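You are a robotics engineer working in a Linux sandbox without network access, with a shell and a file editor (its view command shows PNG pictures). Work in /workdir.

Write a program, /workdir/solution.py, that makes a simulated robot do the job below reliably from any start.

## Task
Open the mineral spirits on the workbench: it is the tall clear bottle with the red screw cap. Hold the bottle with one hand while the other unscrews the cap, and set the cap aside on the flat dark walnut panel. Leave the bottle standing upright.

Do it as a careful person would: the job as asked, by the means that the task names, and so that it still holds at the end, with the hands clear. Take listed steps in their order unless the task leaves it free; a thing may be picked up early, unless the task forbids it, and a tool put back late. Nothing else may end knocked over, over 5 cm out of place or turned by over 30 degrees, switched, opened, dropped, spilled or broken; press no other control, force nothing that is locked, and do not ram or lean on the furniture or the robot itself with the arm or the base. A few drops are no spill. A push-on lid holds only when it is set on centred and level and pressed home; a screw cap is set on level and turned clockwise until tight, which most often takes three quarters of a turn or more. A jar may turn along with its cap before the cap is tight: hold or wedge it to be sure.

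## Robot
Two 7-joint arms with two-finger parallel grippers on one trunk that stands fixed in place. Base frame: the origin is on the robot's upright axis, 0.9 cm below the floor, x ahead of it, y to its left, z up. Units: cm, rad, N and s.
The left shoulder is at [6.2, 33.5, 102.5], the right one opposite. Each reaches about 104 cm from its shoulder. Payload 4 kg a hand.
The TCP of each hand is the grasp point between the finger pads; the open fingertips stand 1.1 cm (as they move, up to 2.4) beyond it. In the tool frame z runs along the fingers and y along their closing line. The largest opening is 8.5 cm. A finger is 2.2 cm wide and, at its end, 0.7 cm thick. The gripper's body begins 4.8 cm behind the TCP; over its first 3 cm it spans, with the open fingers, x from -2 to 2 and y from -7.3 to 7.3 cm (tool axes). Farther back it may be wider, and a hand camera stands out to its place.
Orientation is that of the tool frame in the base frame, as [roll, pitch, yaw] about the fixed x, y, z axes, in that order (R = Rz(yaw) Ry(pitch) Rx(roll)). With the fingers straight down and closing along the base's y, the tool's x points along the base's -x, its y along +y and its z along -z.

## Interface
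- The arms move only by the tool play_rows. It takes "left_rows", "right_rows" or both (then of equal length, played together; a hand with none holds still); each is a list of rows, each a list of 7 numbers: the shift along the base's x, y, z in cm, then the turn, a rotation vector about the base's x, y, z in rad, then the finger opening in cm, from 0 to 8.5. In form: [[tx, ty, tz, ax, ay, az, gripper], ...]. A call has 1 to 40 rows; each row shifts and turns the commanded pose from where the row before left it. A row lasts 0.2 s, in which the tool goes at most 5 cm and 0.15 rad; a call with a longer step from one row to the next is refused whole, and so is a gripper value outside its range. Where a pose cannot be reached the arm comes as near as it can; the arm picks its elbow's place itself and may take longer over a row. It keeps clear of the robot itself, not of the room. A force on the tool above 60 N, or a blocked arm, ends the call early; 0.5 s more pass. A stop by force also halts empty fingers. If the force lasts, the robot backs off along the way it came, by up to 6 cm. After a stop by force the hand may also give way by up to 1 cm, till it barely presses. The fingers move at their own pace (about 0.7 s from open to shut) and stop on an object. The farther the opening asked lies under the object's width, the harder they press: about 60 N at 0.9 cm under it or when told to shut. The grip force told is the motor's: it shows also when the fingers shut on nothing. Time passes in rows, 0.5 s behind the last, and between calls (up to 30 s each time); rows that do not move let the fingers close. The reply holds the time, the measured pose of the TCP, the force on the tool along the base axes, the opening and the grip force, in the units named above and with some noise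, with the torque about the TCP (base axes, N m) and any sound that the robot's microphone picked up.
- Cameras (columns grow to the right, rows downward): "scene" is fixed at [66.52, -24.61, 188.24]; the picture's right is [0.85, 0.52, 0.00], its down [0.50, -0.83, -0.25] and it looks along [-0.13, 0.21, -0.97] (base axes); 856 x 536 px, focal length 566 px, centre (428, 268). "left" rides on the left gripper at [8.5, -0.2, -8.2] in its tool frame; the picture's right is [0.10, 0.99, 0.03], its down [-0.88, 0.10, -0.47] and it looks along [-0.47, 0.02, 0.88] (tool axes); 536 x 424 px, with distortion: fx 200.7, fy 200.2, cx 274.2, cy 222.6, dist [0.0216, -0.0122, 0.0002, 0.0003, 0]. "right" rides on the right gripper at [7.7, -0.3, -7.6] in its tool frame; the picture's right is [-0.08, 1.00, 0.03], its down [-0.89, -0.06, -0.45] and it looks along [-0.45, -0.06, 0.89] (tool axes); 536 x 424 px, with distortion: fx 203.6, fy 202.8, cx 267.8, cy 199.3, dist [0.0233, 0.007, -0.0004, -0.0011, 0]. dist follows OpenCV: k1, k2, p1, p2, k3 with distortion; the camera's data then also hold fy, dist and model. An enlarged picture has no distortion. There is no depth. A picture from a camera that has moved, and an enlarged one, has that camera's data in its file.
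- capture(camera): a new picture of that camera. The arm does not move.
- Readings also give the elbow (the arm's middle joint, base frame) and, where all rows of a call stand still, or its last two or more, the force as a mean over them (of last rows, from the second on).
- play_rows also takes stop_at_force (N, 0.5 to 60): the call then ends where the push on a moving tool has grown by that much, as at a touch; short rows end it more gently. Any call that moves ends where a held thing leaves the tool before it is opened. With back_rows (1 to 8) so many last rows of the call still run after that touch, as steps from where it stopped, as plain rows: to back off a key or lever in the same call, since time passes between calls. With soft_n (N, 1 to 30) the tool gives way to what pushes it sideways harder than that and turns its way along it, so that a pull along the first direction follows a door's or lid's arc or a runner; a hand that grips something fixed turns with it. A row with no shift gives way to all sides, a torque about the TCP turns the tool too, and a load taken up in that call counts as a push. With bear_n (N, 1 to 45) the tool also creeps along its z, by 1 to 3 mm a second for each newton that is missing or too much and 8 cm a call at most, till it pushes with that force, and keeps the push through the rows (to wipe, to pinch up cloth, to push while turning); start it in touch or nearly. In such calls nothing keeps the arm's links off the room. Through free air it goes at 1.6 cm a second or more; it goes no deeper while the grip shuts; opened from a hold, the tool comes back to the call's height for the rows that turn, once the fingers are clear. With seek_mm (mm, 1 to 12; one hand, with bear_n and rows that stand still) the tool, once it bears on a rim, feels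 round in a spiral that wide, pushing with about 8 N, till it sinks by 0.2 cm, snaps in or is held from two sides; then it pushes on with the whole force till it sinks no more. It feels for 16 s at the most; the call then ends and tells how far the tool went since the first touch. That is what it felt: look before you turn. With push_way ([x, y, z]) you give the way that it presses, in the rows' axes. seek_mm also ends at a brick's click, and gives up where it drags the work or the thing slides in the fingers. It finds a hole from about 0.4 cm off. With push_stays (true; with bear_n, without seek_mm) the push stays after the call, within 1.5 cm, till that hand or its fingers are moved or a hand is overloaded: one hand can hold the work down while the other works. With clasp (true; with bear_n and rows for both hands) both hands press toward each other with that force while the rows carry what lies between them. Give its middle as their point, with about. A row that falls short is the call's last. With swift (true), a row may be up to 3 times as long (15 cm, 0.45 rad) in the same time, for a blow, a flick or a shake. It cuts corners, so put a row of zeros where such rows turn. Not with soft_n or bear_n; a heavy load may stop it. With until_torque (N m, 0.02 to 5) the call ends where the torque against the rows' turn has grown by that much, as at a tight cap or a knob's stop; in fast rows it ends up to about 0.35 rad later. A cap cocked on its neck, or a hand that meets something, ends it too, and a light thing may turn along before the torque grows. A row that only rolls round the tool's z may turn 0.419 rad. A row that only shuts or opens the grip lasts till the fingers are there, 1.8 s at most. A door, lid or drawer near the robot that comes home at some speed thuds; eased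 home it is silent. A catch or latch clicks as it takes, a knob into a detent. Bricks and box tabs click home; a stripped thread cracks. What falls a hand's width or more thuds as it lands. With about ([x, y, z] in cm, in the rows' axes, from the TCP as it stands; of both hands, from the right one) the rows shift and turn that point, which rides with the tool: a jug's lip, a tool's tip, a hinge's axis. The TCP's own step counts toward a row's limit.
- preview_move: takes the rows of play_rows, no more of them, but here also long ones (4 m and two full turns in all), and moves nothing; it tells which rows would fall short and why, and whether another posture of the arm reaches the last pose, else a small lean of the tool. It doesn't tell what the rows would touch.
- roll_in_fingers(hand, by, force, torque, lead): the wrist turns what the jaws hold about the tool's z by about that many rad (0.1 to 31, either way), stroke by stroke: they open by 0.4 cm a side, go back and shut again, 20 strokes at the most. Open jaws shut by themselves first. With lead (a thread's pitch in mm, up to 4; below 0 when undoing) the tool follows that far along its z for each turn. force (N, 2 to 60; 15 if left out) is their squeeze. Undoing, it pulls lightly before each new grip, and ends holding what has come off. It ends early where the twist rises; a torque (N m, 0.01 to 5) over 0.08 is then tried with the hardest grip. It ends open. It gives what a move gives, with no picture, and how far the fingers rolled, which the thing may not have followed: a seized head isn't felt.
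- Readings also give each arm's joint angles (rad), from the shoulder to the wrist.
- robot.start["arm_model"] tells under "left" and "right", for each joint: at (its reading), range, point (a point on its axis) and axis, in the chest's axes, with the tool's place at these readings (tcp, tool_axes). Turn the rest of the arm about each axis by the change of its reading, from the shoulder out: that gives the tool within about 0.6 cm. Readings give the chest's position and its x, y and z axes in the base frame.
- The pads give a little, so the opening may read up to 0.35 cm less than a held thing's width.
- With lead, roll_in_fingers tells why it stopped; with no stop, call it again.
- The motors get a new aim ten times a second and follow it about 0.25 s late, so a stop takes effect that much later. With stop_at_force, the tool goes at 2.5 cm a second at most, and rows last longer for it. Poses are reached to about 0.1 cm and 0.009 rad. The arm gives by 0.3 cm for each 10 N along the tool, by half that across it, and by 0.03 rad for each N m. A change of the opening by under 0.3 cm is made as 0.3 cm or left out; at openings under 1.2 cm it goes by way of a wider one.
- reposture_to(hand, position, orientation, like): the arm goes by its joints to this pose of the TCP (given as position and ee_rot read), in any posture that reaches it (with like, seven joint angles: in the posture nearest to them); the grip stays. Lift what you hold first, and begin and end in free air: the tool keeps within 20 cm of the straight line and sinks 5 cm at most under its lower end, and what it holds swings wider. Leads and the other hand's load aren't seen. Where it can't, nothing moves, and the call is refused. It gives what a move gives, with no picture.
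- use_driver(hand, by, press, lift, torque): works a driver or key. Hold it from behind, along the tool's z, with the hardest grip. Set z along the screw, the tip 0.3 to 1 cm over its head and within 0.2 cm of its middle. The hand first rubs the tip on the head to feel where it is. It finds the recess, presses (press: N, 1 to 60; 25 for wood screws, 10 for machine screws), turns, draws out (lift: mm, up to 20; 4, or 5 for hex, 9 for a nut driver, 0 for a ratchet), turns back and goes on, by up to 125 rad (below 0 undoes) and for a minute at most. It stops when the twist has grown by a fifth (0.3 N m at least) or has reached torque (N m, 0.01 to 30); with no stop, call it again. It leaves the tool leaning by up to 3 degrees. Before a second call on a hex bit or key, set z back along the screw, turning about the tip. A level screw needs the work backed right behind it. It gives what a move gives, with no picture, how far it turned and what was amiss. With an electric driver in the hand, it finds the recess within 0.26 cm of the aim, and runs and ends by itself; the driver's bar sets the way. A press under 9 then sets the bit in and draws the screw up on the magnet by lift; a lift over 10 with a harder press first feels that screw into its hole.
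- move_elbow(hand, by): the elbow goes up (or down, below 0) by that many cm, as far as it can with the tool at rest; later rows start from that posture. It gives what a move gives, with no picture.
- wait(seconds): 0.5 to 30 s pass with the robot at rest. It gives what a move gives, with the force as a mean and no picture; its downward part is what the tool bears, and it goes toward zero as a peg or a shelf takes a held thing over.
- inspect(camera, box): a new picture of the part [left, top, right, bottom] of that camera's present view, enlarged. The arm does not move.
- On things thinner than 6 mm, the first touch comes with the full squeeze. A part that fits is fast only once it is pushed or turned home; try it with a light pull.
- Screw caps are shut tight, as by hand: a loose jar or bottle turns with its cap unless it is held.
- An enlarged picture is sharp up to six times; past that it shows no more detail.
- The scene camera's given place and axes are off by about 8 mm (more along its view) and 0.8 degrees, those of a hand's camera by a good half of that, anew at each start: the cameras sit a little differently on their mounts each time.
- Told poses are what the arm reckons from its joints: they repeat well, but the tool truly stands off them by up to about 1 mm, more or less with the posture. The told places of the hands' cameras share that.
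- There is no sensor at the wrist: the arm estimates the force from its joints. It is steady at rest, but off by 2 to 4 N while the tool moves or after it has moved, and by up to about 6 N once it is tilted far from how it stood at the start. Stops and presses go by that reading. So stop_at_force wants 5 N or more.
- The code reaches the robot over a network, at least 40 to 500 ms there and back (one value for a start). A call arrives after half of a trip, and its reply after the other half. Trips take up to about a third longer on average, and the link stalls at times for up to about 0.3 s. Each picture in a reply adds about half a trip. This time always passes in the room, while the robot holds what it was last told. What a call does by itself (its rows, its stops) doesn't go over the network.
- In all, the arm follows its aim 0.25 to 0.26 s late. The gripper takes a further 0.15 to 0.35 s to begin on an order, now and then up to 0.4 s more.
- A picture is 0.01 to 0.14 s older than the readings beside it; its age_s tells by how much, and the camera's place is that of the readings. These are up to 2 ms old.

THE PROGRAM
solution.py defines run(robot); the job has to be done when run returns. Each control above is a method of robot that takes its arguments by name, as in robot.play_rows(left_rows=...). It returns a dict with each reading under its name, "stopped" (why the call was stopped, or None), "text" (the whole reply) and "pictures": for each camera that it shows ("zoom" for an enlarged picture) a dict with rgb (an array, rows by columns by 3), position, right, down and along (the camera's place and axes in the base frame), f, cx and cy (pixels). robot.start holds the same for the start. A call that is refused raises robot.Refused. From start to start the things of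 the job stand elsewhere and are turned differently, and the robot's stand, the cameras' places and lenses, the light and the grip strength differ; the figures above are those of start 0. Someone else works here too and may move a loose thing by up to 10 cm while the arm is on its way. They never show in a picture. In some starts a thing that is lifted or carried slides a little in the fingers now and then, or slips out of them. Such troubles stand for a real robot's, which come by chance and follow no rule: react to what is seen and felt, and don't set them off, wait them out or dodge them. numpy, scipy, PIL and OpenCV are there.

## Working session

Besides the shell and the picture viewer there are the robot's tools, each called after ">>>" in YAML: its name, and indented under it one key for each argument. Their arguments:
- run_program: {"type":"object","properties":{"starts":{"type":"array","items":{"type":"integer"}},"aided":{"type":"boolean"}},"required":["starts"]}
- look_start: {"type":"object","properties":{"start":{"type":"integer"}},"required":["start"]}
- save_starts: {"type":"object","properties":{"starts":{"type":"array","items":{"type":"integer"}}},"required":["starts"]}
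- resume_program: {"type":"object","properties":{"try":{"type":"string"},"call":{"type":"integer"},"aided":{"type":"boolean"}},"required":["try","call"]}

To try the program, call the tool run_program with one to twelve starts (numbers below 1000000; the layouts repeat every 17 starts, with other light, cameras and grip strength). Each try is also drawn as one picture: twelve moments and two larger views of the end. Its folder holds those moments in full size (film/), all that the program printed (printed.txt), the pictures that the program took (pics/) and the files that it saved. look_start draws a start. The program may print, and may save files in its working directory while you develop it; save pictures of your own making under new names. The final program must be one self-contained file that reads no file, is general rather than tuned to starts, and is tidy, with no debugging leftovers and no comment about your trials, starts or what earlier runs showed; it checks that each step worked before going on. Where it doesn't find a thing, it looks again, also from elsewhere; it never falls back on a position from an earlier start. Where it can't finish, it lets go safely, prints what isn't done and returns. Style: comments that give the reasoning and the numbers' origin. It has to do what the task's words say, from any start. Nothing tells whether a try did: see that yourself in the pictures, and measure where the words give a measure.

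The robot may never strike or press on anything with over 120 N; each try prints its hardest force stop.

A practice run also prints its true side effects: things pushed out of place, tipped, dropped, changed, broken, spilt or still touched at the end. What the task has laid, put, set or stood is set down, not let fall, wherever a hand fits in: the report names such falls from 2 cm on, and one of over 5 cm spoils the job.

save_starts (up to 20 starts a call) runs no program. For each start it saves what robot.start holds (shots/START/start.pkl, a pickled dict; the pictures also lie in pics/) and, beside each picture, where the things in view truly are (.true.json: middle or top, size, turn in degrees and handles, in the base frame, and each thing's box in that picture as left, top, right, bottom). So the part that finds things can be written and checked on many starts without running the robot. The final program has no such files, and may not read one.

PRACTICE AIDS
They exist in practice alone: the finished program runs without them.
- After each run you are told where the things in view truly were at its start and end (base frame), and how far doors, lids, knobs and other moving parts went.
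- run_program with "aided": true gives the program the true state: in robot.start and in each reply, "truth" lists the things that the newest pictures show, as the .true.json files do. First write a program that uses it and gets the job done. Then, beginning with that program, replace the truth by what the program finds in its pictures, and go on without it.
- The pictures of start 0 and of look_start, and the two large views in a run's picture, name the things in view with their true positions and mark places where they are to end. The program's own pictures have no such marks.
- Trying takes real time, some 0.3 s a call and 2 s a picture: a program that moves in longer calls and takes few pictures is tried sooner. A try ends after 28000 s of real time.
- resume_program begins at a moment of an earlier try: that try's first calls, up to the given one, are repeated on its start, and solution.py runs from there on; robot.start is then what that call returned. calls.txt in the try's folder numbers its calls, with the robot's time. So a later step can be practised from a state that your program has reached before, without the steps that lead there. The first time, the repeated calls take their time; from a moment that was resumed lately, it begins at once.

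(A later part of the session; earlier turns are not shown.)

View /tmp/end_080.png

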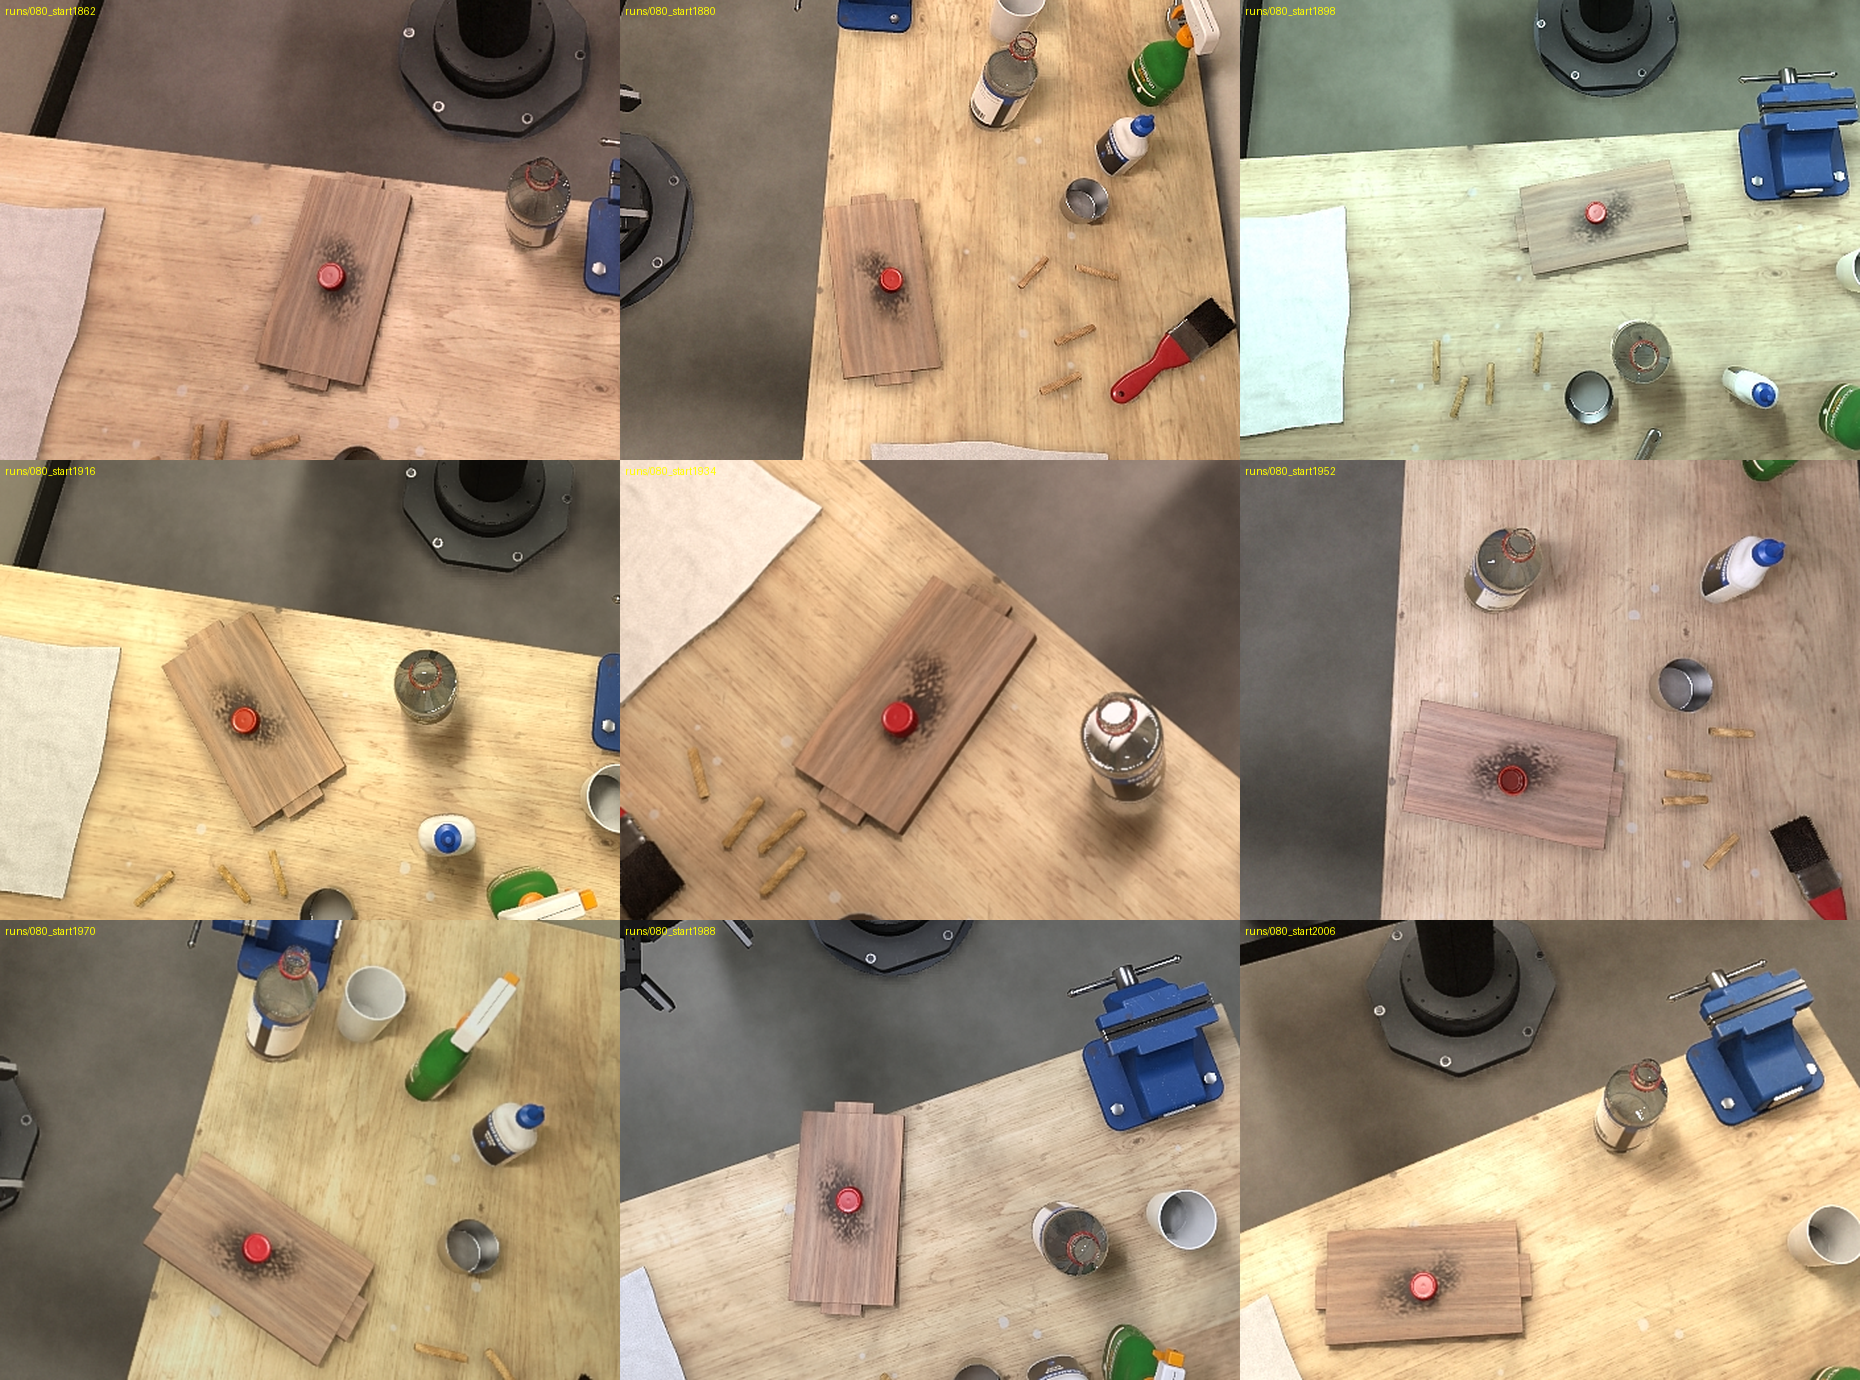

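View /tmp/end_081.png

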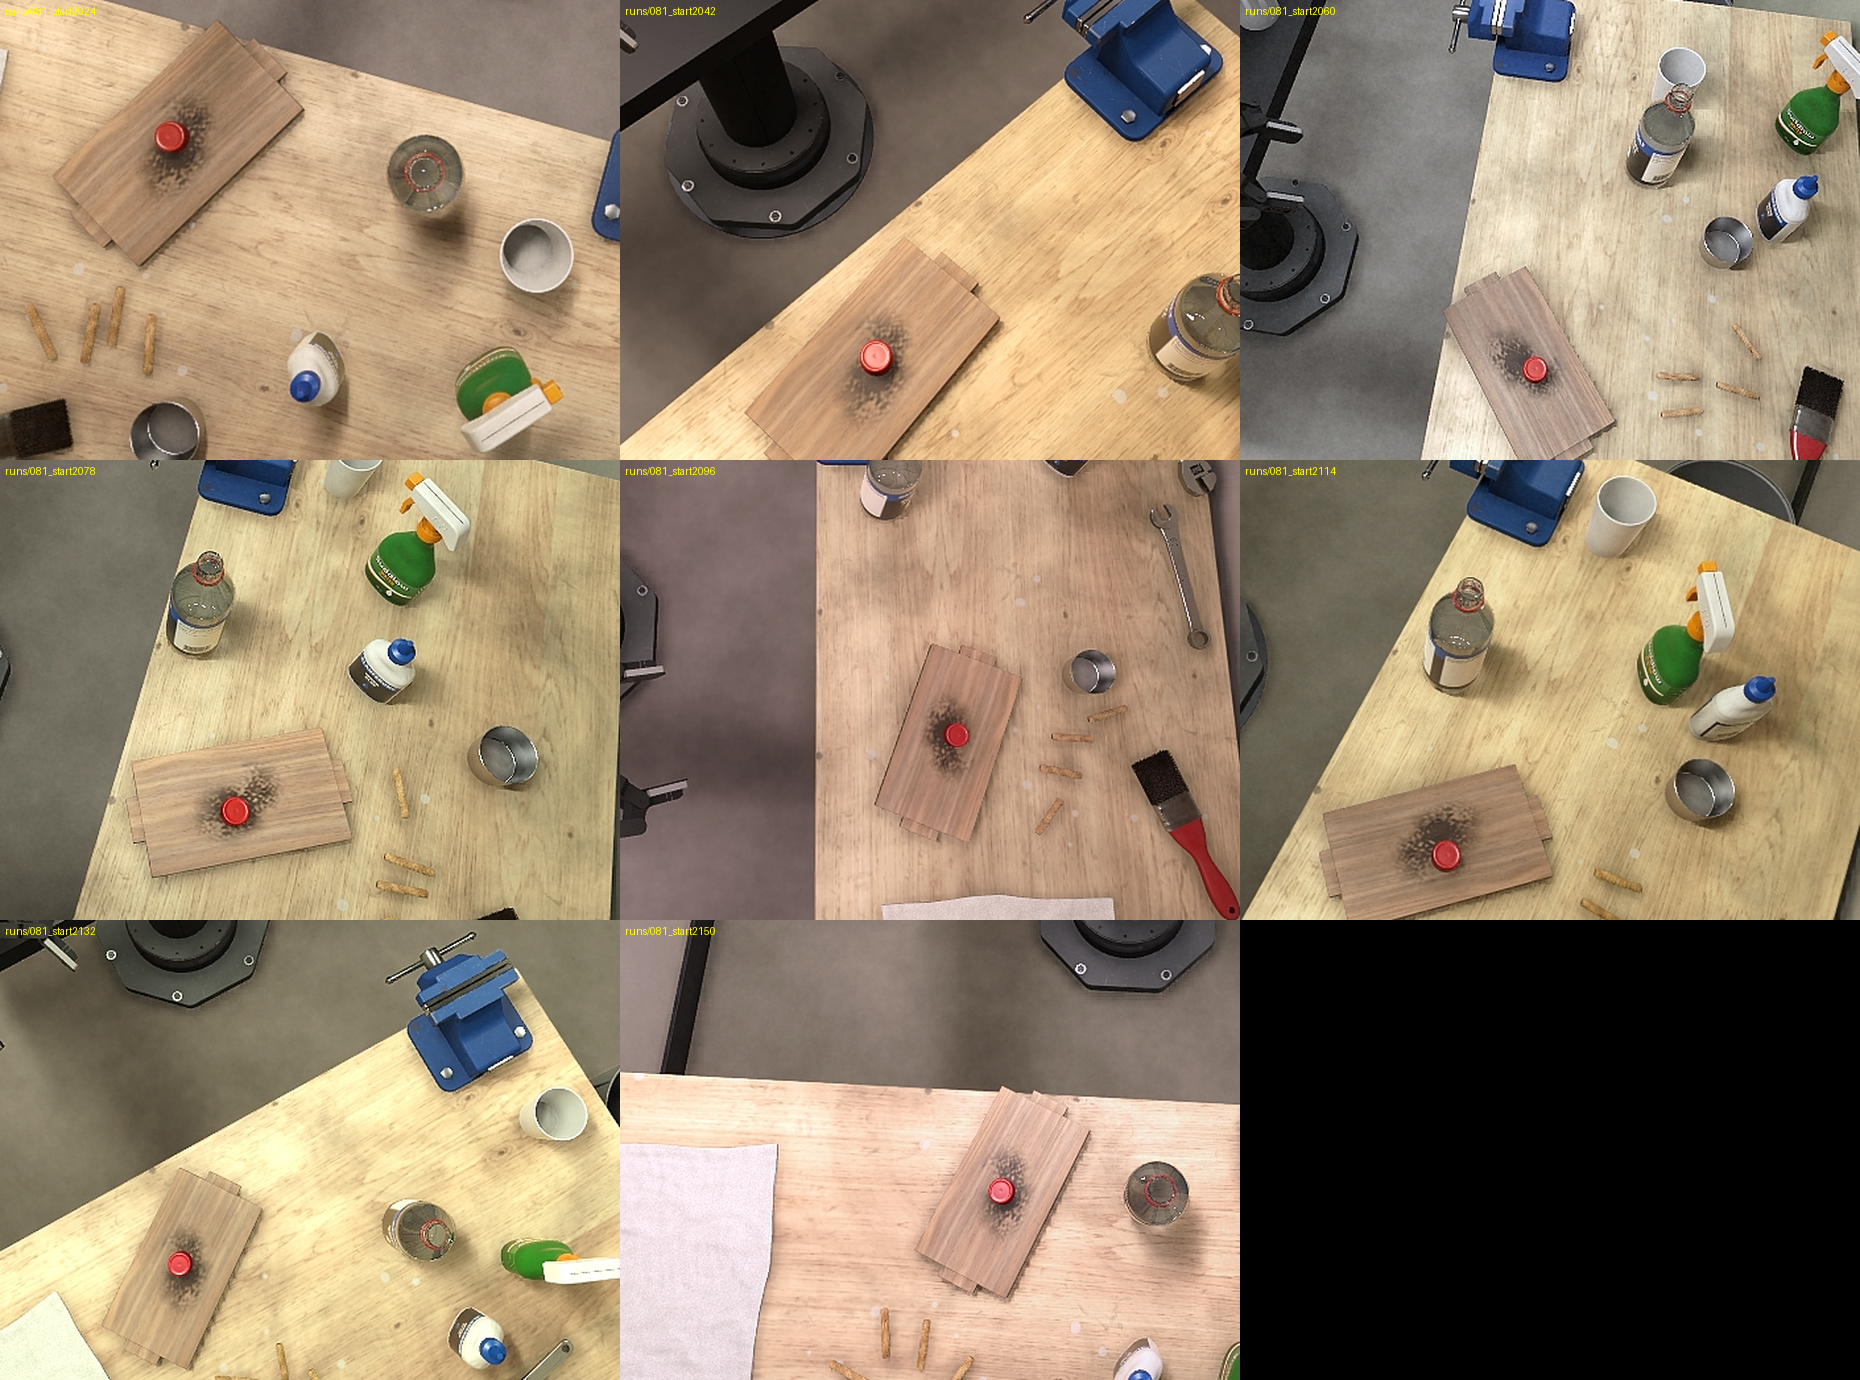

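```bash
cd /workdir && cat > /tmp/m2.py <<'E'
import glob
from PIL import Image, ImageDraw
ds=['runs/080_start1952','runs/081_start2042','runs/081_start2060']
M=Image.new('RGB',(536+678*2,424*3))
for i,d in enumerate(ds):
    sc=sorted(glob.glob(d+'/pics/*_scene.png')); lf=sorted(glob.glob(d+'/pics/*_left.png'))
    sc=[s for s in sc if int(s.split('/')[-1][:3])>100]; lf=[s for s in lf if int(s.split('/')[-1][:3])>100]
    print(sc,lf)
    M.paste(Image.open(lf[0]).convert('RGB'),(0,424*i))
    M.paste(Image.open(sc[0]).convert('RGB').resize((678,424)),(536,424*i))
    M.paste(Image.open(sc[1]).convert('RGB').resize((678,424)),(536+678,424*i))
M.save('/tmp/slip.png')
E
python3 /tmp/m2.py; sed -n '/^class Job/,$p' solution.py | tail -n 330
```

```text
['runs/080_start1952/pics/138_scene.png', 'runs/080_start1952/pics/146_scene.png', 'runs/080_start1952/pics/151_scene.png', 'runs/080_start1952/pics/176_scene.png'] ['runs/080_start1952/pics/136_left.png', 'runs/080_start1952/pics/144_left.png', 'runs/080_start1952/pics/149_left.png', 'runs/080_start1952/pics/174_left.png']
['runs/081_start2042/pics/141_scene.png', 'runs/081_start2042/pics/149_scene.png', 'runs/081_start2042/pics/175_scene.png'] ['runs/081_start2042/pics/139_left.png', 'runs/081_start2042/pics/147_left.png', 'runs/081_start2042/pics/173_left.png']
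['runs/081_start2060/pics/136_scene.png', 'runs/081_start2060/pics/144_scene.png', 'runs/081_start2060/pics/171_scene.png'] ['runs/081_start2060/pics/134_left.png', 'runs/081_start2060/pics/142_left.png', 'runs/081_start2060/pics/169_left.png']
class Job:
    """The steps of the job, and what has been found out about the bench."""

    def __init__(self, rig):
        self.rig = rig
        self.top = None         # middle of the cap's top, as it sat on the bottle
        self.radius = CAP_RADIUS
        self.width = WIDE       # the opening of fingers shut on the cap
        self.bench = self.panel = self.others = None
        self.other_reds = []    # red things that are not the cap
        self.picks = []         # where and at which azimuth a hand has gone for the loose cap
        self.stand_off = None   # the holding hand's way out, while it is at the bottle

    def rise(self, hand, pose):
        """Takes the hand over this pose and all that stands on the bench, as near as the arm allows."""
        self.rig.follow(hand, self.rig.line(hand, *above(self.rig.arm[hand], *pose)))

    def park(self, hand, lookout=LOOKOUTS[0]):
        rig = self.rig
        if rig.aim[hand][0][2] < CLEAR:
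            self.rise(hand, rig.aim[hand])
        goal = np.array(lookout[:3]) * [1, SIDE[hand], 1]
        if np.linalg.norm(rig.aim[hand][0] - goal) > 3.0:
            rig.travel(hand, goal, hand_axes(-lookout[3] * SIDE[hand], 0.7))

    def overview(self, lookout):
        for hand in HANDS:
            self.park(hand, lookout)
        return self.rig.views()

    def map_others(self, views, cap):
        """Notes what stands on the bench besides bottle, cap and panel."""
        points = clutter(views, self.bench, self.top[2])
        self.others = cKDTree(points[(apart(points, self.top) > 7.0) & (apart(points, cap) > 4.0)
                                     & (self.panel.outside(points) > 2.0)])

    def survey(self, lookout):
        views = self.overview(lookout)
        reds = red_caps(views)
        # A bottle's height over a workbench, and where both hands reach.
        caps = [red for red in reds if 45 < red[0] < 110 and abs(red[1]) < 45 and 95 < red[2] < 130]
        if not caps:
            raise NotThere("no red cap is in sight")
        self.top = caps[0]
        self.other_reds = [red for red in reds if red is not self.top]
        self.bench = bench_height(views, self.top)
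        self.panel = find_panel(views, self.bench)
        if not self.panel:
            raise NotThere("the walnut panel is not in sight")
        self.map_others(views, self.top)

    def sight(self, top):
        view = self.rig.close_up(TURNER, top - 0.5 * UP)
        planes = outline_planes(view, top - UP * CAP_HEIGHT / 2)
        if planes is None:
            raise NotThere("the cap is not where it was")
        return view, planes

    def look(self, hand, top, azimuth, pitch, roll=0.0, distance=10.0):
        for lower in np.arange(0.0, pitch, 0.05):       # a flatter hand reaches farther
            pose = look_pose(top, azimuth, pitch - lower, roll, distance)
            if self.rig.arm[hand].reaches(*pose):
                break
        self.rig.move(hand, *pose)

    def approach(self, azimuth):
        """Comes near the cap, yet clear of it if it was moved meanwhile, and finds its top anew."""
        self.look(TURNER, self.top, azimuth, 0.6, distance=16.0)
        for red in red_caps(self.rig.views()):
            if np.linalg.norm(red - self.top) < 3.5:
                return red
        raise NotThere("the cap is not where it was")

    def measure_cap(self):
        """Top and radius of the cap to about a millimetre, from close-ups by the turning hand.

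        Rolling the hand shows how its camera really sits on the bracket, so that is fitted too.
        The hand ends on its own side of the bottle, and leaves the rest to the other one.
        """
        azimuth = self.rig.arm[TURNER].azimuth_to(self.top)
        top, sights = self.approach(azimuth), []
        for turn, roll in ((0.35, 0.9), (0.35, -0.9), (-0.35, -0.9), (-0.35, 0.9), (-0.35, 0.0)):
            self.look(TURNER, top, azimuth + turn, 0.6, roll)
            sights.append(self.sight(top))
        self.top, radius, mount, error = fit_cap(sights, top, CAP_RADIUS,
                                                 [2, 2, 2, 0.5] + [0.45] * 3 + [0.008] * 3)
        if error > 0.15:
            raise NotThere("the close-ups of the cap do not agree")
        self.radius, self.rig.mount[TURNER] = radius, self.rig.mount[TURNER] + mount

    def check_cap(self, allowed):
        """The cap's place by one more close-up, which must lie within `allowed` of the last."""
        top, _, _, error = fit_cap([self.sight(self.top)], self.top, self.radius,
                                   [2, 2] + [1e-4] * 8)
        if error > 0.15 or apart(top, self.top) > allowed:
            raise NotThere("the bottle has moved")
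        return top

    def squeeze_bottle(self, force):
        """Closes the holding hand step by step, till it presses with at least this force.

        Jaws that stop 1 mm short of the opening asked press on with 20 N or more. So each step
        asks for 0.24 cm, which the gripper makes as 0.3: the rest makes up for the pads' give.
        """
        rig = self.rig
        while rig.squeeze(HOLDER) < force:
            # Where a step was left out, the next one asks for a little more.
            opening = min(rig.opening(HOLDER) - 0.24, rig.asked[HOLDER] - 0.05)
            if opening < 5.0:       # narrower than any such bottle
                raise NotThere("the fingers did not meet the bottle")
            rig.fingers(HOLDER, opening)
            rig.wait(0.7)       # the force takes a moment to settle

    def bottle_wall(self):
        """The label between the holding fingers, unrolled, without the bands that run all round."""
        place, rot = self.rig.pose(HOLDER)
        radius = self.rig.opening(HOLDER) / 2
        angle, height = np.meshgrid(np.arange(-3, 3, 0.1) / radius, np.arange(-3.5, 3, 0.1))
        wall = place + np.dstack([height, radius * np.sin(angle), -radius * np.cos(angle)]) @ rot.T
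        view = self.rig.view(HOLDER)
        strip = view.sample(view.log_colour()[..., 0], wall)
        return strip - strip.mean(1, keepdims=True)

    def grip_bottle(self):
        """Comes down beside the bottle and in round it, while the other hand watches the cap."""
        rig = self.rig
        # Seen from the bottle, an open hand at the stand-off takes up 1 rad.
        place, azimuth = plan_hold(rig.arm[HOLDER], self.top, self.bench,
                                   rig.azimuth(TURNER) + 1.15, self.others)
        rot = hand_axes(azimuth, 0.05)
        stand_off = place - STAND_OFF * heading(azimuth)
        rig.travel(HOLDER, np.r_[stand_off[:2], self.top[2] + 8.0], rot)
        for back in (STAND_OFF, 9.5, 6.5, 0.0):
            self.check_cap(0.3)
            self.stand_off = stand_off
            rig.move(HOLDER, place - back * heading(azimuth), rot, step=2.0 if back else 0.7)
        self.check_cap(0.5)
        self.squeeze_bottle(HOLD_FORCE)
        self.top = self.check_cap(0.8)

    def hold_bottle(self):
        for lookout in LOOKOUTS * 2:
            try:
                self.survey(lookout)
                self.measure_cap()
                self.grip_bottle()
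                return
            except NotThere as why:
                print(f"Looking again: {why}.")
                self.leave_bottle()
        raise Failed("the things were not found")

    def holds_cap(self, hand):
        return self.rig.squeeze(hand) > 3.0 and 1.5 < self.rig.opening(hand) < 2 * self.radius + 0.8

    def pinch_cap(self, hand):
        """Half the full force: enough once the cap is loose, and it doesn't shoot a sliding one away."""
        self.rig.fingers(hand, self.width - 0.4)

    def lift_cap(self):
        """Lifts the cap off. Where it stays, or the bottle comes too, goes back and returns False."""
        rig = self.rig
        seat, wall = rig.aim[TURNER][0], self.bottle_wall()
        resisted = rig.feel(TURNER, 4.0 * UP)
        if not resisted and self.holds_cap(TURNER) and alike(wall, self.bottle_wall(), 12):
            return True
        if self.holds_cap(TURNER):
            rig.move(TURNER, seat, step=0.25)
        return False

    def unscrew(self):
        """Stroke by stroke, anticlockwise from above, till the cap can be lifted off."""
        rig, undone, force = self.rig, 0.0, 0.6 * HOLD_FORCE
        # The holding hand's camera stands up beside the neck, and needs 0.6 rad.
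        pitch, first, last = plan_strokes(rig.arm[TURNER], self.top,
                                          rig.azimuth(HOLDER) - 0.6, self.others)
        # A stroke goes in parts of 0.3 rad at most, so that a bottle that turns along is soon seen.
        pauses, part = np.linspace(first, last, int((last - first) / 0.31) + 2, retstep=True)
        rig.asked[TURNER] = ROUND_CAP
        rig.move(TURNER, *cap_grip(self.top + 4.0 * UP, first, pitch))
        for _ in range(int(4 * THREAD / (last - first))):
            rig.move(TURNER, *cap_grip(self.top, first, pitch), step=1.0)
            self.squeeze_bottle(force)
            if undone < 1.0:
                rig.fingers(TURNER, 2 * self.radius - 1.3)      # the full force, while it may be tight
                self.width = min(self.width, rig.opening(TURNER))
            else:
                self.pinch_cap(TURNER)
            if not self.holds_cap(TURNER):
                if undone > THREAD / 2:     # it slipped as it was lifted; the next step looks for it
                    return
                raise Failed("the fingers did not close on the cap")
            wall = self.bottle_wall()
            for azimuth in pauses[1:]:
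                rig.move(TURNER, *cap_grip(self.top - SINK * UP, azimuth, pitch))
                stayed = alike(wall, self.bottle_wall(), 5)
                if stayed:
                    undone += part
                    self.top = self.top + (undone < THREAD) * LEAD * part * UP
                # Late on, it is rather a freed cap that catches on the neck and turns the bottle.
                if undone > (THREAD if stayed else THREAD / 2) and self.lift_cap():
                    return
                if not stayed:
                    print("The bottle turned with its cap: holding it harder.")
                    force = min(rig.squeeze(HOLDER) + 3.0, HARDEST_HOLD)
                    break
            rig.fingers(TURNER, ROUND_CAP)
        raise Failed("the cap does not come off")

    def leave_bottle(self):
        rig = self.rig
        if self.stand_off is not None:
            rig.fingers(HOLDER, WIDE)
            rig.move(HOLDER, self.stand_off, step=0.8)
            self.stand_off = None
            self.park(HOLDER, LOOKOUTS[1])

    def set_down(self, hand, depth):
        """Lowers the cap till it rests, and lets it go. Returns whether it was held till then."""
        rig = self.rig
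        hover = rig.aim[hand][0]
        rests, held = rig.touch_down(hand, -depth * UP), self.holds_cap(hand)
        if held and not rests:
            raise Failed("the cap found nothing to rest on")
        rig.fingers(hand, ROUND_CAP + 0.7)
        rig.move(hand, hover, step=1.5)
        return held

    def carry_cap(self, hand):
        """Takes the cap to the panel and sets it down. Returns whether it stayed in the fingers."""
        rig, things = self.rig, (self.panel, bottle_shell(self.top, self.bench), self.others)
        way = plan_carry(rig.arm[hand], rig.aim[hand], *things)
        if not way:
            self.park(hand)
            way = plan_carry(rig.arm[hand], rig.aim[hand], *things)
        if not way:
            raise Failed("there is no free way to the panel")
        why = rig.follow(hand, way)
        if not self.holds_cap(hand):
            return False
        if why and self.panel.outside(rig.aim[hand][0]) > -3.0:
            raise Failed(f"the cap did not get to the panel: {why}")
        return self.set_down(hand, 2 * HOVER)

    def find_loose_cap(self):
        for lookout in LOOKOUTS:
            views = self.overview(lookout)
            caps = [red for red in red_caps(views) if abs(red[2] - self.bench - 3.0) < 7.0
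                    and all(apart(red, other) > 3.0 for other in self.other_reds)]
            if caps:
                self.panel = find_panel(views, self.bench, self.panel) or self.panel
                top = min(caps, key=lambda cap: self.panel.outside(cap) > 0)    # one on it goes first
                self.map_others(views, top)
                return top
        raise Failed("the cap is not in sight on the bench")

    def pick_cap(self, top):
        """Takes up the cap where it fell. Returns the hand that did."""
        rig = self.rig
        axis = cap_axis([outline_planes(rig.close_up(hand, top), top - UP * CAP_HEIGHT / 2)
                         for hand in HANDS], self.radius)
        missed = [azimuth for place, azimuth in self.picks if apart(place, top) < 3.0]
        hand, azimuth, pitch = plan_pick(rig.arm, top, axis, missed, self.panel,
                                         bottle_shell(self.top, self.bench), self.others)
        self.picks.append((top, azimuth))
        self.park(HOLDER if hand == TURNER else TURNER, LOOKOUTS[1])
        rig.asked[hand] = ROUND_CAP
        self.rise(hand, look_pose(top, azimuth, pitch, distance=16.0))
        self.look(hand, top, azimuth, pitch, distance=16.0)
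        top, sight = cap_in_line(rig.view(hand), top)
        place, rot = cap_grip(top, azimuth, pitch)
        # Along the line of sight the place may be off by 4 cm: the bench itself ends that line.
        rig.move(hand, place - 4.0 * sight, rot)
        if rig.touch_down(hand, 9.5 * sight):
            rig.move(hand, rig.aim[hand][0] + 0.7 * UP)     # the fingers lengthen as they close
        for under in (0.4, 1.1, 1.8):       # a cap on its side can be narrower
            rig.fingers(hand, self.width - under)
            if self.holds_cap(hand):
                break
        rig.follow(hand, rig.line(hand, place + (HOVER + 2.0) * UP, step=1.0))
        return hand

    def lay_cap(self, hand):
        """Sets the cap on the panel if this hand has it. Returns None if it lies well, else its top."""
        laid = self.holds_cap(hand) and self.carry_cap(hand)
        self.park(hand)
        top = self.find_loose_cap()
        return None if laid and self.panel.outside(top) < -self.radius else top

    def put_cap_aside(self):
        self.panel = find_panel(self.rig.views(), self.bench, self.panel) or self.panel
        hand, tries = TURNER, 6
        while (top := self.lay_cap(hand)) is not None:
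            if not tries:
                raise Failed("the cap could not be taken up and set down anew")
            print("The cap is not set down on the panel yet: taking it up again.")
            tries -= 1
            try:
                hand = self.pick_cap(top)
            except Failed as why:       # the next try comes from another side
                print(f"That failed, as {why}.")

    def let_go(self):
        """Ends safely: sets a held cap down where it is, frees the bottle and clears the bench."""
        troubles = contextlib.suppress(Failed, self.rig.robot.Refused)
        for hand in HANDS:
            with troubles:
                if self.holds_cap(hand):
                    self.set_down(hand, 35.0)
        with troubles:
            self.leave_bottle()
            for hand in HANDS:
                self.park(hand)


def run(robot):
    job = Job(Rig(robot))
    steps = [("hold the bottle", job.hold_bottle),
             ("unscrew the cap", job.unscrew),
             ("let go of the bottle", job.leave_bottle),
             ("set the cap on the panel", job.put_cap_aside)]
    for index, (_, step) in enumerate(steps):
        try:
            step()
        except (Failed, robot.Refused) as why:
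            print(f"Stopped, as {why}. Not done:", ", ".join(name for name, _ in steps[index:]))
            job.let_go()
            return
    print("Done: the bottle is open and its cap lies on the walnut panel.")
```

View /tmp/slip.png

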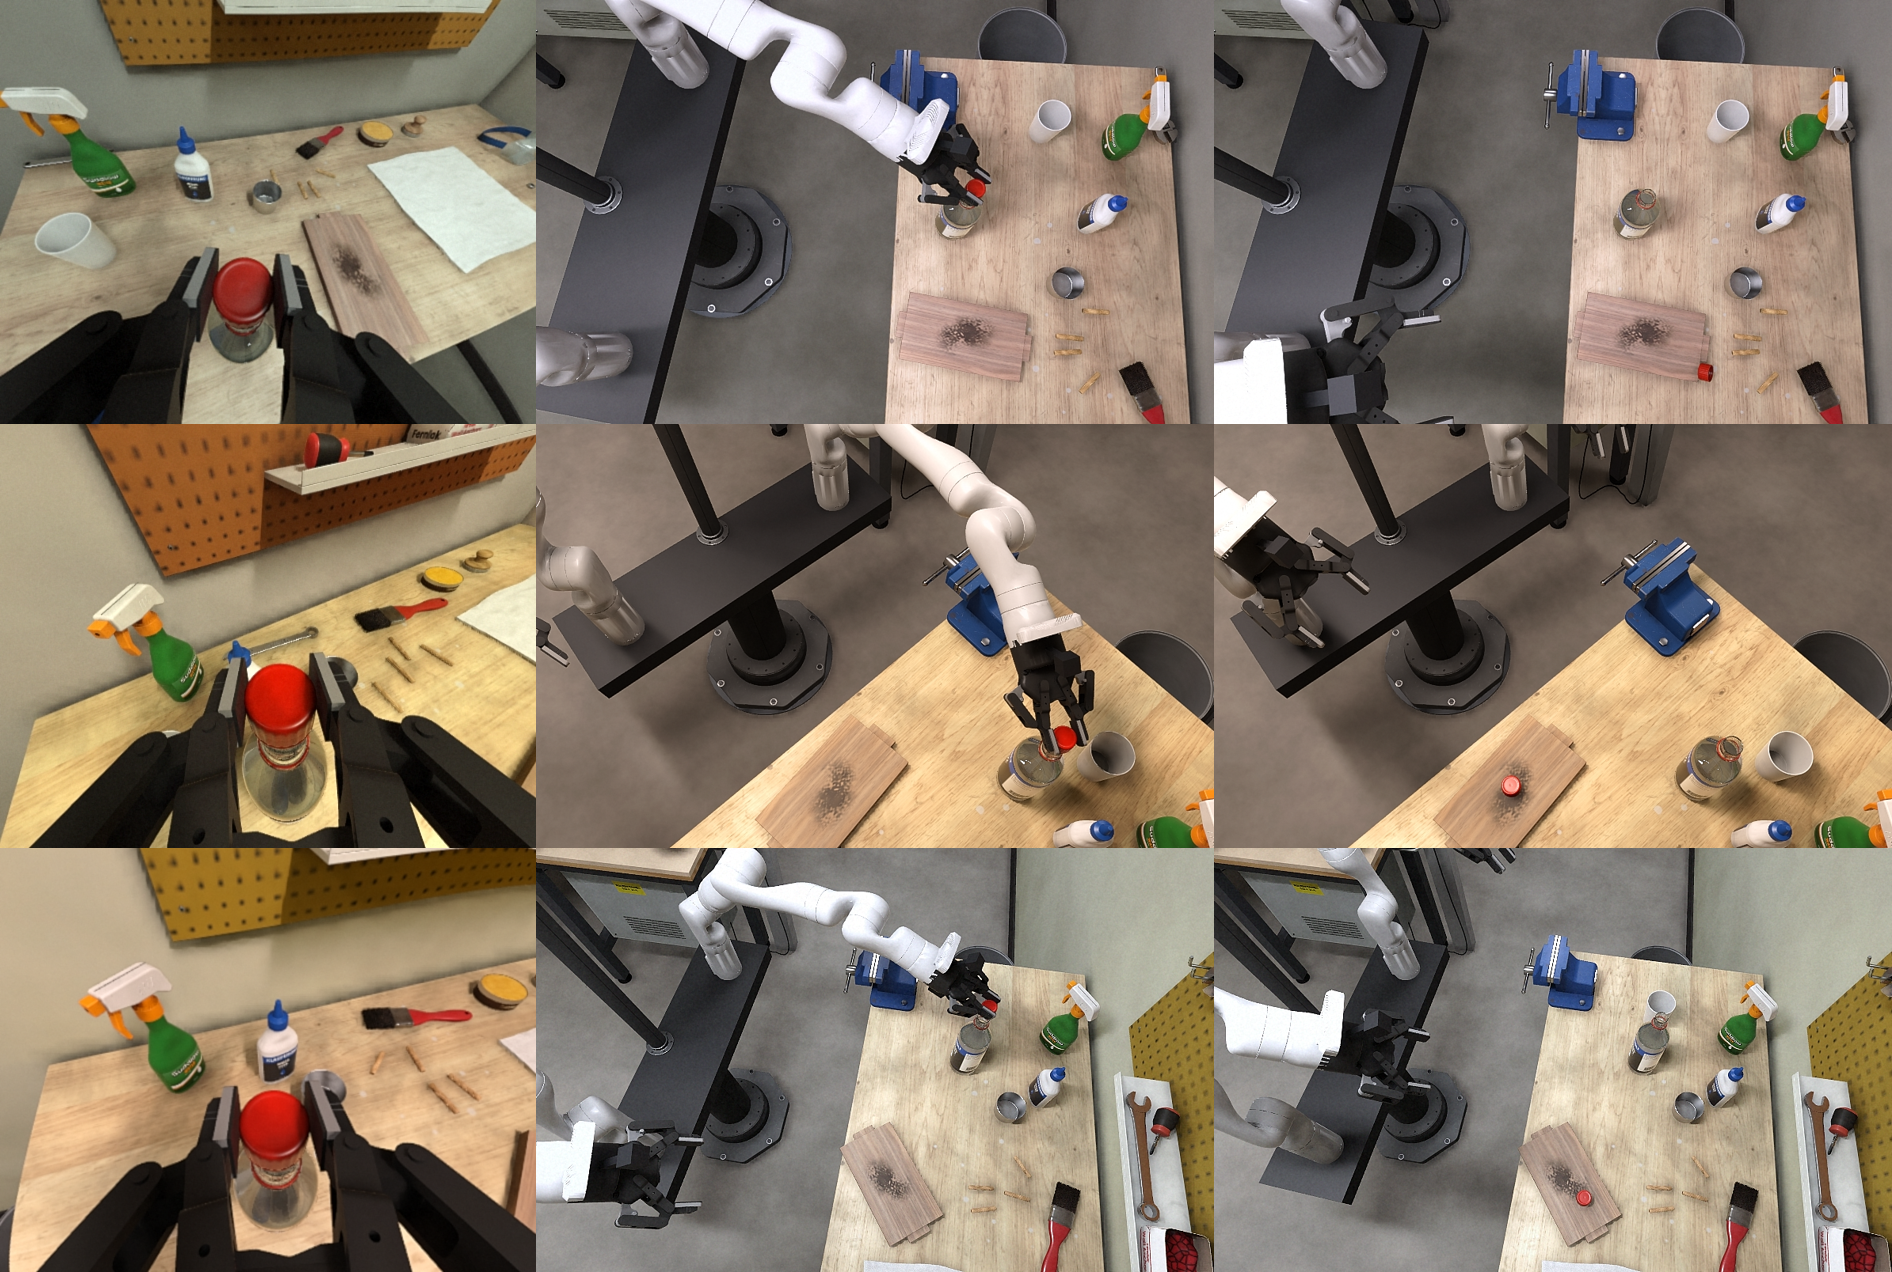

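```bash
cd /workdir && cmp solution.py runs/081_start2150/solution.py && cmp solution.py runs/080_start1862/solution.py && echo same; grep -n -i -E "truth|open\(|pickle|imwrite|\.save|LOG\b|debug|trial|start [0-9]|earlier|TODO" solution.py; python3 -m pyflakes solution.py 2>&1 | head; sed -n '60,400p' solution.py
```

```text
same
174:        red, green, blue = cv2.split(np.log(self.rgb.astype(np.float32) + 8))
641:                options.append((np.log(last - first) + 2.0 * pitch - 0.3 * aside
python3.13: No module named pyflakes
def heading(azimuth):
    return np.array([np.cos(azimuth), np.sin(azimuth), 0.0])


def hand_axes(azimuth, pitch, roll=0.0):
    """Tool axes: fingers toward `azimuth` and `pitch` below level, camera on top."""
    z = heading(azimuth) * np.cos(pitch) - UP * np.sin(pitch)
    y = heading(azimuth - np.pi / 2)
    return np.c_[np.cross(y, z), y, z] @ turned(UP * roll)


class Arm:
    """Kinematics of one arm, from the model in robot.start."""

    # Elbow up and all rolling joints mid-range: the camera is then on top.
    EASY = np.array([0.4, 0.3, 0.0, 1.7, 0.0, 0.0, 0.0])

    def __init__(self, start, hand):
        model = start["arm_model"][hand]
        axes, origin = np.array(start["chest axes"]), np.array(start["chest position"])
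        self.at, self.range = np.array(model["at"]), np.array(model["range"])
        self.points = np.array(model["point"]) @ axes + origin
        self.axes = unit(np.array(model["axis"]) @ axes)
        self.tcp = np.array(model["tcp"]) @ axes + origin
        self.tool = (np.array(model["tool_axes"]) @ axes).T
        shoulder, elbow, wrist = self.points[[1, 3, 5]]
        self.shoulder = np.r_[self.points[0, :2], shoulder[2]]
        self.length = np.linalg.norm(elbow - shoulder) + np.linalg.norm(wrist - elbow)
        self.hand_length = np.linalg.norm(self.tcp - wrist)

    def forward(self, joints):
        rot, shift, points, axes = np.eye(3), np.zeros(3), [], []
        for point, axis, angle in zip(self.points, self.axes, joints - self.at):
            points.append(rot @ point + shift)
            axes.append(rot @ axis)
            step = turned(axes[-1] * angle)
            rot, shift = step @ rot, step @ (shift - points[-1]) + points[-1]
        return rot @ self.tcp + shift, rot @ self.tool, np.array(points), np.array(axes)

    def posture(self, place, rot):
        """Joint angles near EASY for this pose, by damped least squares."""
        joints = self.EASY.copy()
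        for _ in range(60):
            tcp, tool, points, axes = self.forward(joints)
            miss = np.r_[(place - tcp) / self.hand_length, turn_between(tool, rot)]
            if np.linalg.norm(miss) < 1e-3:
                break
            jac = np.c_[np.cross(axes, tcp - points) / self.hand_length, axes].T
            step = jac.T @ np.linalg.solve(jac @ jac.T + 0.003 * np.eye(6), miss)
            joints = np.clip(joints + step * min(1.0, 0.3 / np.abs(step).max()), *self.range.T)
        return joints

    def azimuth_to(self, place):
        return np.arctan2(place[1] - self.shoulder[1], place[0] - self.shoulder[0])

    def reaches(self, place, rot):
        """Whether the elbow stays off both its ends (fully bent, the wrist is 24 cm out)."""
        span = np.linalg.norm(place - rot[:, 2] * self.hand_length - self.shoulder)
        return 28.0 < span < self.length - 0.8


# -------------------------------------------------------------------- seeing

class View:
    """A picture with its camera; `mount` corrects the camera's told place and axes."""

    def __init__(self, picture, mount=np.zeros(6)):
        self.picture = picture
        self.rgb = np.asarray(picture["rgb"])
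        told = np.array([picture["right"], picture["down"], picture["along"]]).T
        self.position = np.array(picture["position"]) + told @ mount[:3]
        self.axes = told @ turned(mount[3:])
        self.focal = np.array([picture["f"], picture.get("fy", picture["f"])])
        self.centre = np.array([picture["cx"], picture["cy"]])
        self.dist = np.array(picture.get("dist", np.zeros(5)))
        self.size = np.array(self.rgb.shape[1::-1])

    def distorted(self, flat):
        k1, k2, p1, p2, k3 = self.dist
        x, y = flat[..., 0], flat[..., 1]
        r2 = np.minimum(x * x + y * y, 4.0)     # the lens model ends at the picture's corners
        gain = 1 + r2 * (k1 + r2 * (k2 + r2 * k3))
        return np.stack([x * gain + 2 * p1 * x * y + p2 * (r2 + 2 * x * x),
                         y * gain + 2 * p2 * x * y + p1 * (r2 + 2 * y * y)], -1)

    def project(self, points):
        local = (points - self.position) @ self.axes
        flat = np.clip(local[..., :2] / np.maximum(local[..., 2:], 1e-3), -5, 5)
        return self.distorted(flat) * self.focal + self.centre

    def rays(self, pixels):
        seen = (np.asarray(pixels, float) - self.centre) / self.focal
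        flat = seen
        for _ in range(5):
            flat = flat + seen - self.distorted(flat)
        return unit(np.concatenate([flat, np.ones_like(flat[..., :1])], -1) @ self.axes.T)

    def shows(self, points):
        pixels = self.project(points)
        return ((pixels > 1) & (pixels < self.size - 1)).all(-1)

    def sample(self, image, points):
        """Values of `image` at a grid of points in the room."""
        pixels = (self.project(points) - 0.5).astype(np.float32)    # pixel k spans k to k + 1
        return cv2.remap(image, pixels, None, cv2.INTER_LINEAR, borderMode=cv2.BORDER_REPLICATE)

    def redness(self):
        """About 0.8 on the cap, under 0.35 on wood, under 0.55 on the pegboard."""
        red, green, blue = cv2.split(cv2.GaussianBlur(self.rgb.astype(np.float32), (0, 0), 0.7))
        orange = np.maximum(green - blue, 0) / 2
        return (red - np.maximum(green, blue) - orange) / (red + 15)

    def log_colour(self):
        """Brightness and two colour ratios, as logarithms: light and colour cast only add."""
        red, green, blue = cv2.split(np.log(self.rgb.astype(np.float32) + 8))
        return cv2.GaussianBlur(cv2.merge([green, red - green, green - blue]), (0, 0), 1.0)


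def red_spots(view, level=0.45):
    """Compact red patches, each as (ray through its middle, angular radius, roundness)."""
    spots = []
    outlines, _ = cv2.findContours((view.redness() > level).astype(np.uint8),
                                   cv2.RETR_EXTERNAL, cv2.CHAIN_APPROX_NONE)
    for outline in outlines:
        hull = cv2.convexHull(outline)      # the hull closes the gaps that highlights leave
        if len(hull) < 5 or cv2.contourArea(hull) < 10:
            continue
        rays = view.rays(hull[:, 0] + 0.5)
        # Seen straight on, so that the wide lens does not stretch it.
        along = unit(rays.mean(0))
        across = unit(np.cross(along, view.axes[:, 1]))
        frame = np.c_[across, np.cross(along, across)]
        flat = (1000 * rays @ frame / (rays @ along)[:, None]).astype(np.float32)
        m = cv2.moments(flat)
        if m["m00"] < 1:
            continue
        short, long = np.linalg.eigvalsh([[m["mu20"], m["mu11"]], [m["mu11"], m["mu02"]]])
        middle = along + frame @ [m["m10"], m["m01"]] / m["m00"] / 1000
        radius = np.sqrt(m["m00"] / np.pi) / 1000 + 1.3 / view.focal[0]     # blur eats a pixel or so
        if short > 0.3 * long:
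            spots.append((unit(middle), radius, np.sqrt(short / long)))
    return spots


def cap_sized(radius):
    """From a small cap on its side to a large one with the band under it."""
    return 1.3 < radius < 2.8


def slack(distance):
    """How far a ray may pass its target: the cameras are off by up to 8 mm and 0.8 degrees."""
    return 0.3 + 0.015 * distance


def crossing(sights):
    """The point nearest to the rays of these (view, spot) pairs; near views count more."""
    terms = [(np.eye(3) - np.outer(ray, ray)) / slack(CAP_RADIUS / angle) ** 2
             for _, (ray, angle, _) in sights]
    pull = sum(term @ view.position for term, (view, _) in zip(terms, sights))
    return np.linalg.lstsq(sum(terms), pull, rcond=None)[0]


def red_caps(views):
    """Tops of the round red things of a cap's size that two views or more agree on, best first."""
    sights = [(view, spot) for view in views for spot in red_spots(view)]
    found = []
    for one, other in itertools.combinations(sights, 2):
        if one[0] is other[0]:
            continue
        point, agreeing = crossing([one, other]), {}
        for index, (view, (ray, angle, roundness)) in enumerate(sights):
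            offset = point - view.position
            miss = np.linalg.norm(np.cross(offset, ray)) / slack(np.linalg.norm(offset))
            if miss < 2.5 and cap_sized(angle * (offset @ ray)):
                agreeing[view] = max(agreeing.get(view, (0, 0)), (roundness - 0.1 * miss, index))
        if len(agreeing) > 1:
            scores, members = zip(*agreeing.values())
            found.append((sum(scores), members))
    caps, used = [], set()
    for _, members in sorted(found, reverse=True):
        if used.isdisjoint(members):
            used.update(members)
            caps.append(crossing([sights[index] for index in members]) + UP * CAP_HEIGHT / 2)
    return caps


def cap_in_line(view, top):
    """The point nearest to `top` where this one view sees a cap's top, and the line of sight."""
    offset = top - UP * CAP_HEIGHT / 2 - view.position
    spots = red_spots(view) + red_spots(view, 0.33)     # sheen pales a cap seen straight from above
    for ray, angle, _ in sorted(spots, key=lambda spot: -spot[0] @ offset):
        shift = ray * (offset @ ray) - offset
        if np.linalg.norm(shift) < 3.5 and cap_sized(angle * (offset @ ray)):
            return top + shift, ray
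    raise NotThere("the cap is not where it was")


def outline_planes(view, middle):
    """Outward normals of the planes through the camera that touch the red patch at `middle`.

    They come from the local slope of the outline, so a red thing behind the cap
    spoils only its own stretch of it.
    """
    redness = cv2.GaussianBlur(view.redness(), (0, 0), 1.2)
    pixel = view.project(middle)
    reach = 2.0 * view.focal[0] / ((middle - view.position) @ view.axes[:, 2])
    rows, columns = np.indices(redness.shape)
    core = (np.hypot(columns - pixel[0], rows - pixel[1]) < reach) & (redness > 0.45)
    if core.sum() < 0.5 * reach ** 2:
        return None
    patches, _ = ndimage.label(redness > 0.66 * np.median(redness[core]))
    patch = patches == np.bincount(patches[core & (patches > 0)]).argmax()
    outline = max(cv2.findContours(patch.astype(np.uint8), cv2.RETR_EXTERNAL,
                                   cv2.CHAIN_APPROX_NONE)[0], key=len)[:, 0].astype(float)
    outline = ndimage.gaussian_filter1d(outline, len(outline) / 120, axis=0, mode="wrap") + 0.5
    rays = view.rays(outline[np.linspace(0, len(outline), 90, endpoint=False).astype(int)])
    normals = unit(np.cross(rays, np.roll(rays, 1, axis=0)))
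    return -normals * np.sign(normals @ rays.mean(0))[:, None]


def touch_error(normals, origin, top, radius):
    """How far an upright cap pokes through each of these planes (cm)."""
    rounding = 0.1 * radius     # of its upper edge
    return (normals @ (top - origin) + (radius - rounding) * np.hypot(*normals[:, :2].T)
            + rounding * (1 - normals[:, 2]))


def fit_cap(sights, top, radius, free):
    """Fits the cap's top and radius, and a further camera correction, to (view, planes) pairs.

    `free` tells how far top (3), radius and correction (6) may stray from what is given.
    Only the sides and the top count: below the cap a red band blurs its end.
    Returns them with the worst view's median error.
    """
    sights = [(view, planes[planes[:, 2] > -0.03]) for view, planes in sights]
    given, free = np.r_[top, radius, np.zeros(6)], np.asarray(free)

    def errors(scaled):
        x = given + scaled * free
        return [touch_error(planes @ (view.axes @ turned(x[7:]) @ view.axes.T).T,
                            view.position + view.axes @ x[4:7], x[:3], x[3])
                for view, planes in sights]

    scaled = np.zeros(10)
    for tolerance in (1.0, 0.3, 0.1, 0.05):     # stray stretches of outline fade out step by step
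        weights = [1 / np.sqrt(len(e) * (1 + (e / tolerance) ** 4)) for e in errors(scaled)]
        # A view as a whole is good to about 0.3 mm, as the told poses are.
        scaled = least_squares(lambda s: np.r_[np.concatenate(
            [e * w for e, w in zip(errors(s), weights)]) / 0.03, s], scaled).x
    x = given + scaled * free
    return x[:3], x[3], x[4:], max(np.median(np.abs(e)) for e in errors(scaled))


def cap_axis(outlines, radius):
    """The axis of a loose cap, upright or any level way, that fits these outline planes best."""
    def misfit(planes, axis):
        along = np.abs(planes @ axis)
        extent = radius * np.sqrt(1 - along ** 2) + CAP_HEIGHT / 2 * along
        return np.linalg.lstsq(planes, extent, rcond=None)[1].sum()     # its place is left free

    return min([UP] + [heading(angle) for angle in np.arange(0, np.pi, 0.1)],
               key=lambda axis: sum(misfit(planes, axis) for planes in outlines if planes is not None))


def alike(before, after, play):
    """Whether two strips of the bottle's wall, in 1 mm pixels, show the same print within `play` mm."""
    match = cv2.matchTemplate(after, before[play:-play, play:-play], cv2.TM_CCOEFF_NORMED).max()
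    return match > 0.8


def plan_grid(height, cell=CELL):
    """Points of a level plane over all that the arms reach ahead of the robot."""
    xs, ys = np.meshgrid(np.arange(40, 130, cell), np.arange(-60, 60, cell), indexing="ij")
    return np.dstack([xs, ys, np.full(xs.shape, height)])


def bench_height(views, top):
    """The level, a bottle's height under its top, at which the views' textures agree best."""
    images = [view.log_colour() * np.float32([1, 3, 2]) for view in views]

    def agreement(height):
        grid, plans = plan_grid(height, 1.0), []
        for view, image in zip(views, images):
            plan = view.sample(image, grid)
            plan = cv2.GaussianBlur(plan, (0, 0), 0.8) - cv2.GaussianBlur(plan, (0, 0), 2.5)
            contrast = np.sqrt(cv2.GaussianBlur((plan * plan).sum(-1), (0, 0), 3.0) + 0.001)
            plans.append(plan * (view.shows(grid) / contrast)[..., None])
        return sum((a * b).sum() for a, b in itertools.combinations(plans, 2))

    return max(top[2] - np.arange(17.0, 34.0, 0.5), key=agreement)


def wood_plan(view, height):
    """Plan of the bench: its colours less those of the bare top there, and where it is wood."""
    grid = plan_grid(height)
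    plan, shown = view.sample(view.log_colour(), grid), view.shows(grid)
    # The top is the one large bright yellowish surface; floor and walls are grey.
    warmth = plan @ [0.3, 1.0, 1.0]
    plan = off = plan - np.median(plan[shown & (warmth > np.percentile(warmth[shown], 65))], axis=0)
    x, y = (grid[..., 0] - 80) / 40, grid[..., 1] / 40
    terms = np.dstack([np.ones_like(x), x, y, x * x, x * y, y * y])
    grain = np.array([0.12, 0.03, 0.05])
    for spread in (2.0, 1.5, 1.0):      # the light changes smoothly over it, and not by much
        bare = shown & (np.abs(off) < spread * grain).all(-1)
        light = terms @ np.linalg.lstsq(terms[bare], plan[bare], rcond=None)[0]
        off = plan - np.clip(light, -grain * [3, 1, 1], grain)
    wood = shown & ((off > [-0.7, -0.06, -0.13]) & (off < [0.25, 0.25, 0.2])).all(-1)
    return off, wood


class Panel:
    """An oblong on the bench: its middle, the way it lies, and its half length and width."""

    def __init__(self, middle, angle, length):
        self.middle, self.axes = middle, turned(UP * angle)[:2, :2]
        self.half = np.array([1.0, 0.54]) * length      # such a board is about half as wide as long

    def outside(self, points):
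        """How far these points lie beyond its edge, as seen from above (below 0: over it)."""
        return (np.abs((points[..., :2] - self.middle[:2]) @ self.axes) - self.half).max(-1)

    def point(self, share):
        """The point at this share of the way from its middle to one end."""
        return self.middle + np.r_[self.axes[:, 0], 0.0] * self.half[0] * share


def find_panel(views, bench, last=None):
    """The walnut panel, or None: the oblong of wood darker and redder than the top all round it.

    Without the `last` sight of it, two views must agree. Near that sight one is
    enough, so an arm may then block the others.
    """
    grid = plan_grid(bench + 1.0)
    walnut, woods, shown = 0.0, 0, 0
    for view in views:
        off, wood = wood_plan(view, bench + 1.0)
        walnut = walnut + wood * np.clip(np.minimum(-off[..., 0] / 0.08, off[..., 1] / 0.04), 0, 1)
        woods, shown = woods + wood, shown + view.shows(grid)
    walnut = (walnut / (np.maximum(woods, 1) if last else np.maximum(shown, 2))).astype(np.float32)
    possible = apart(grid, last.middle) < 12.0 if last else True    # things move by 10 cm at most
    window = np.dstack(np.mgrid[-50:51, -50:51]) * CELL
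```

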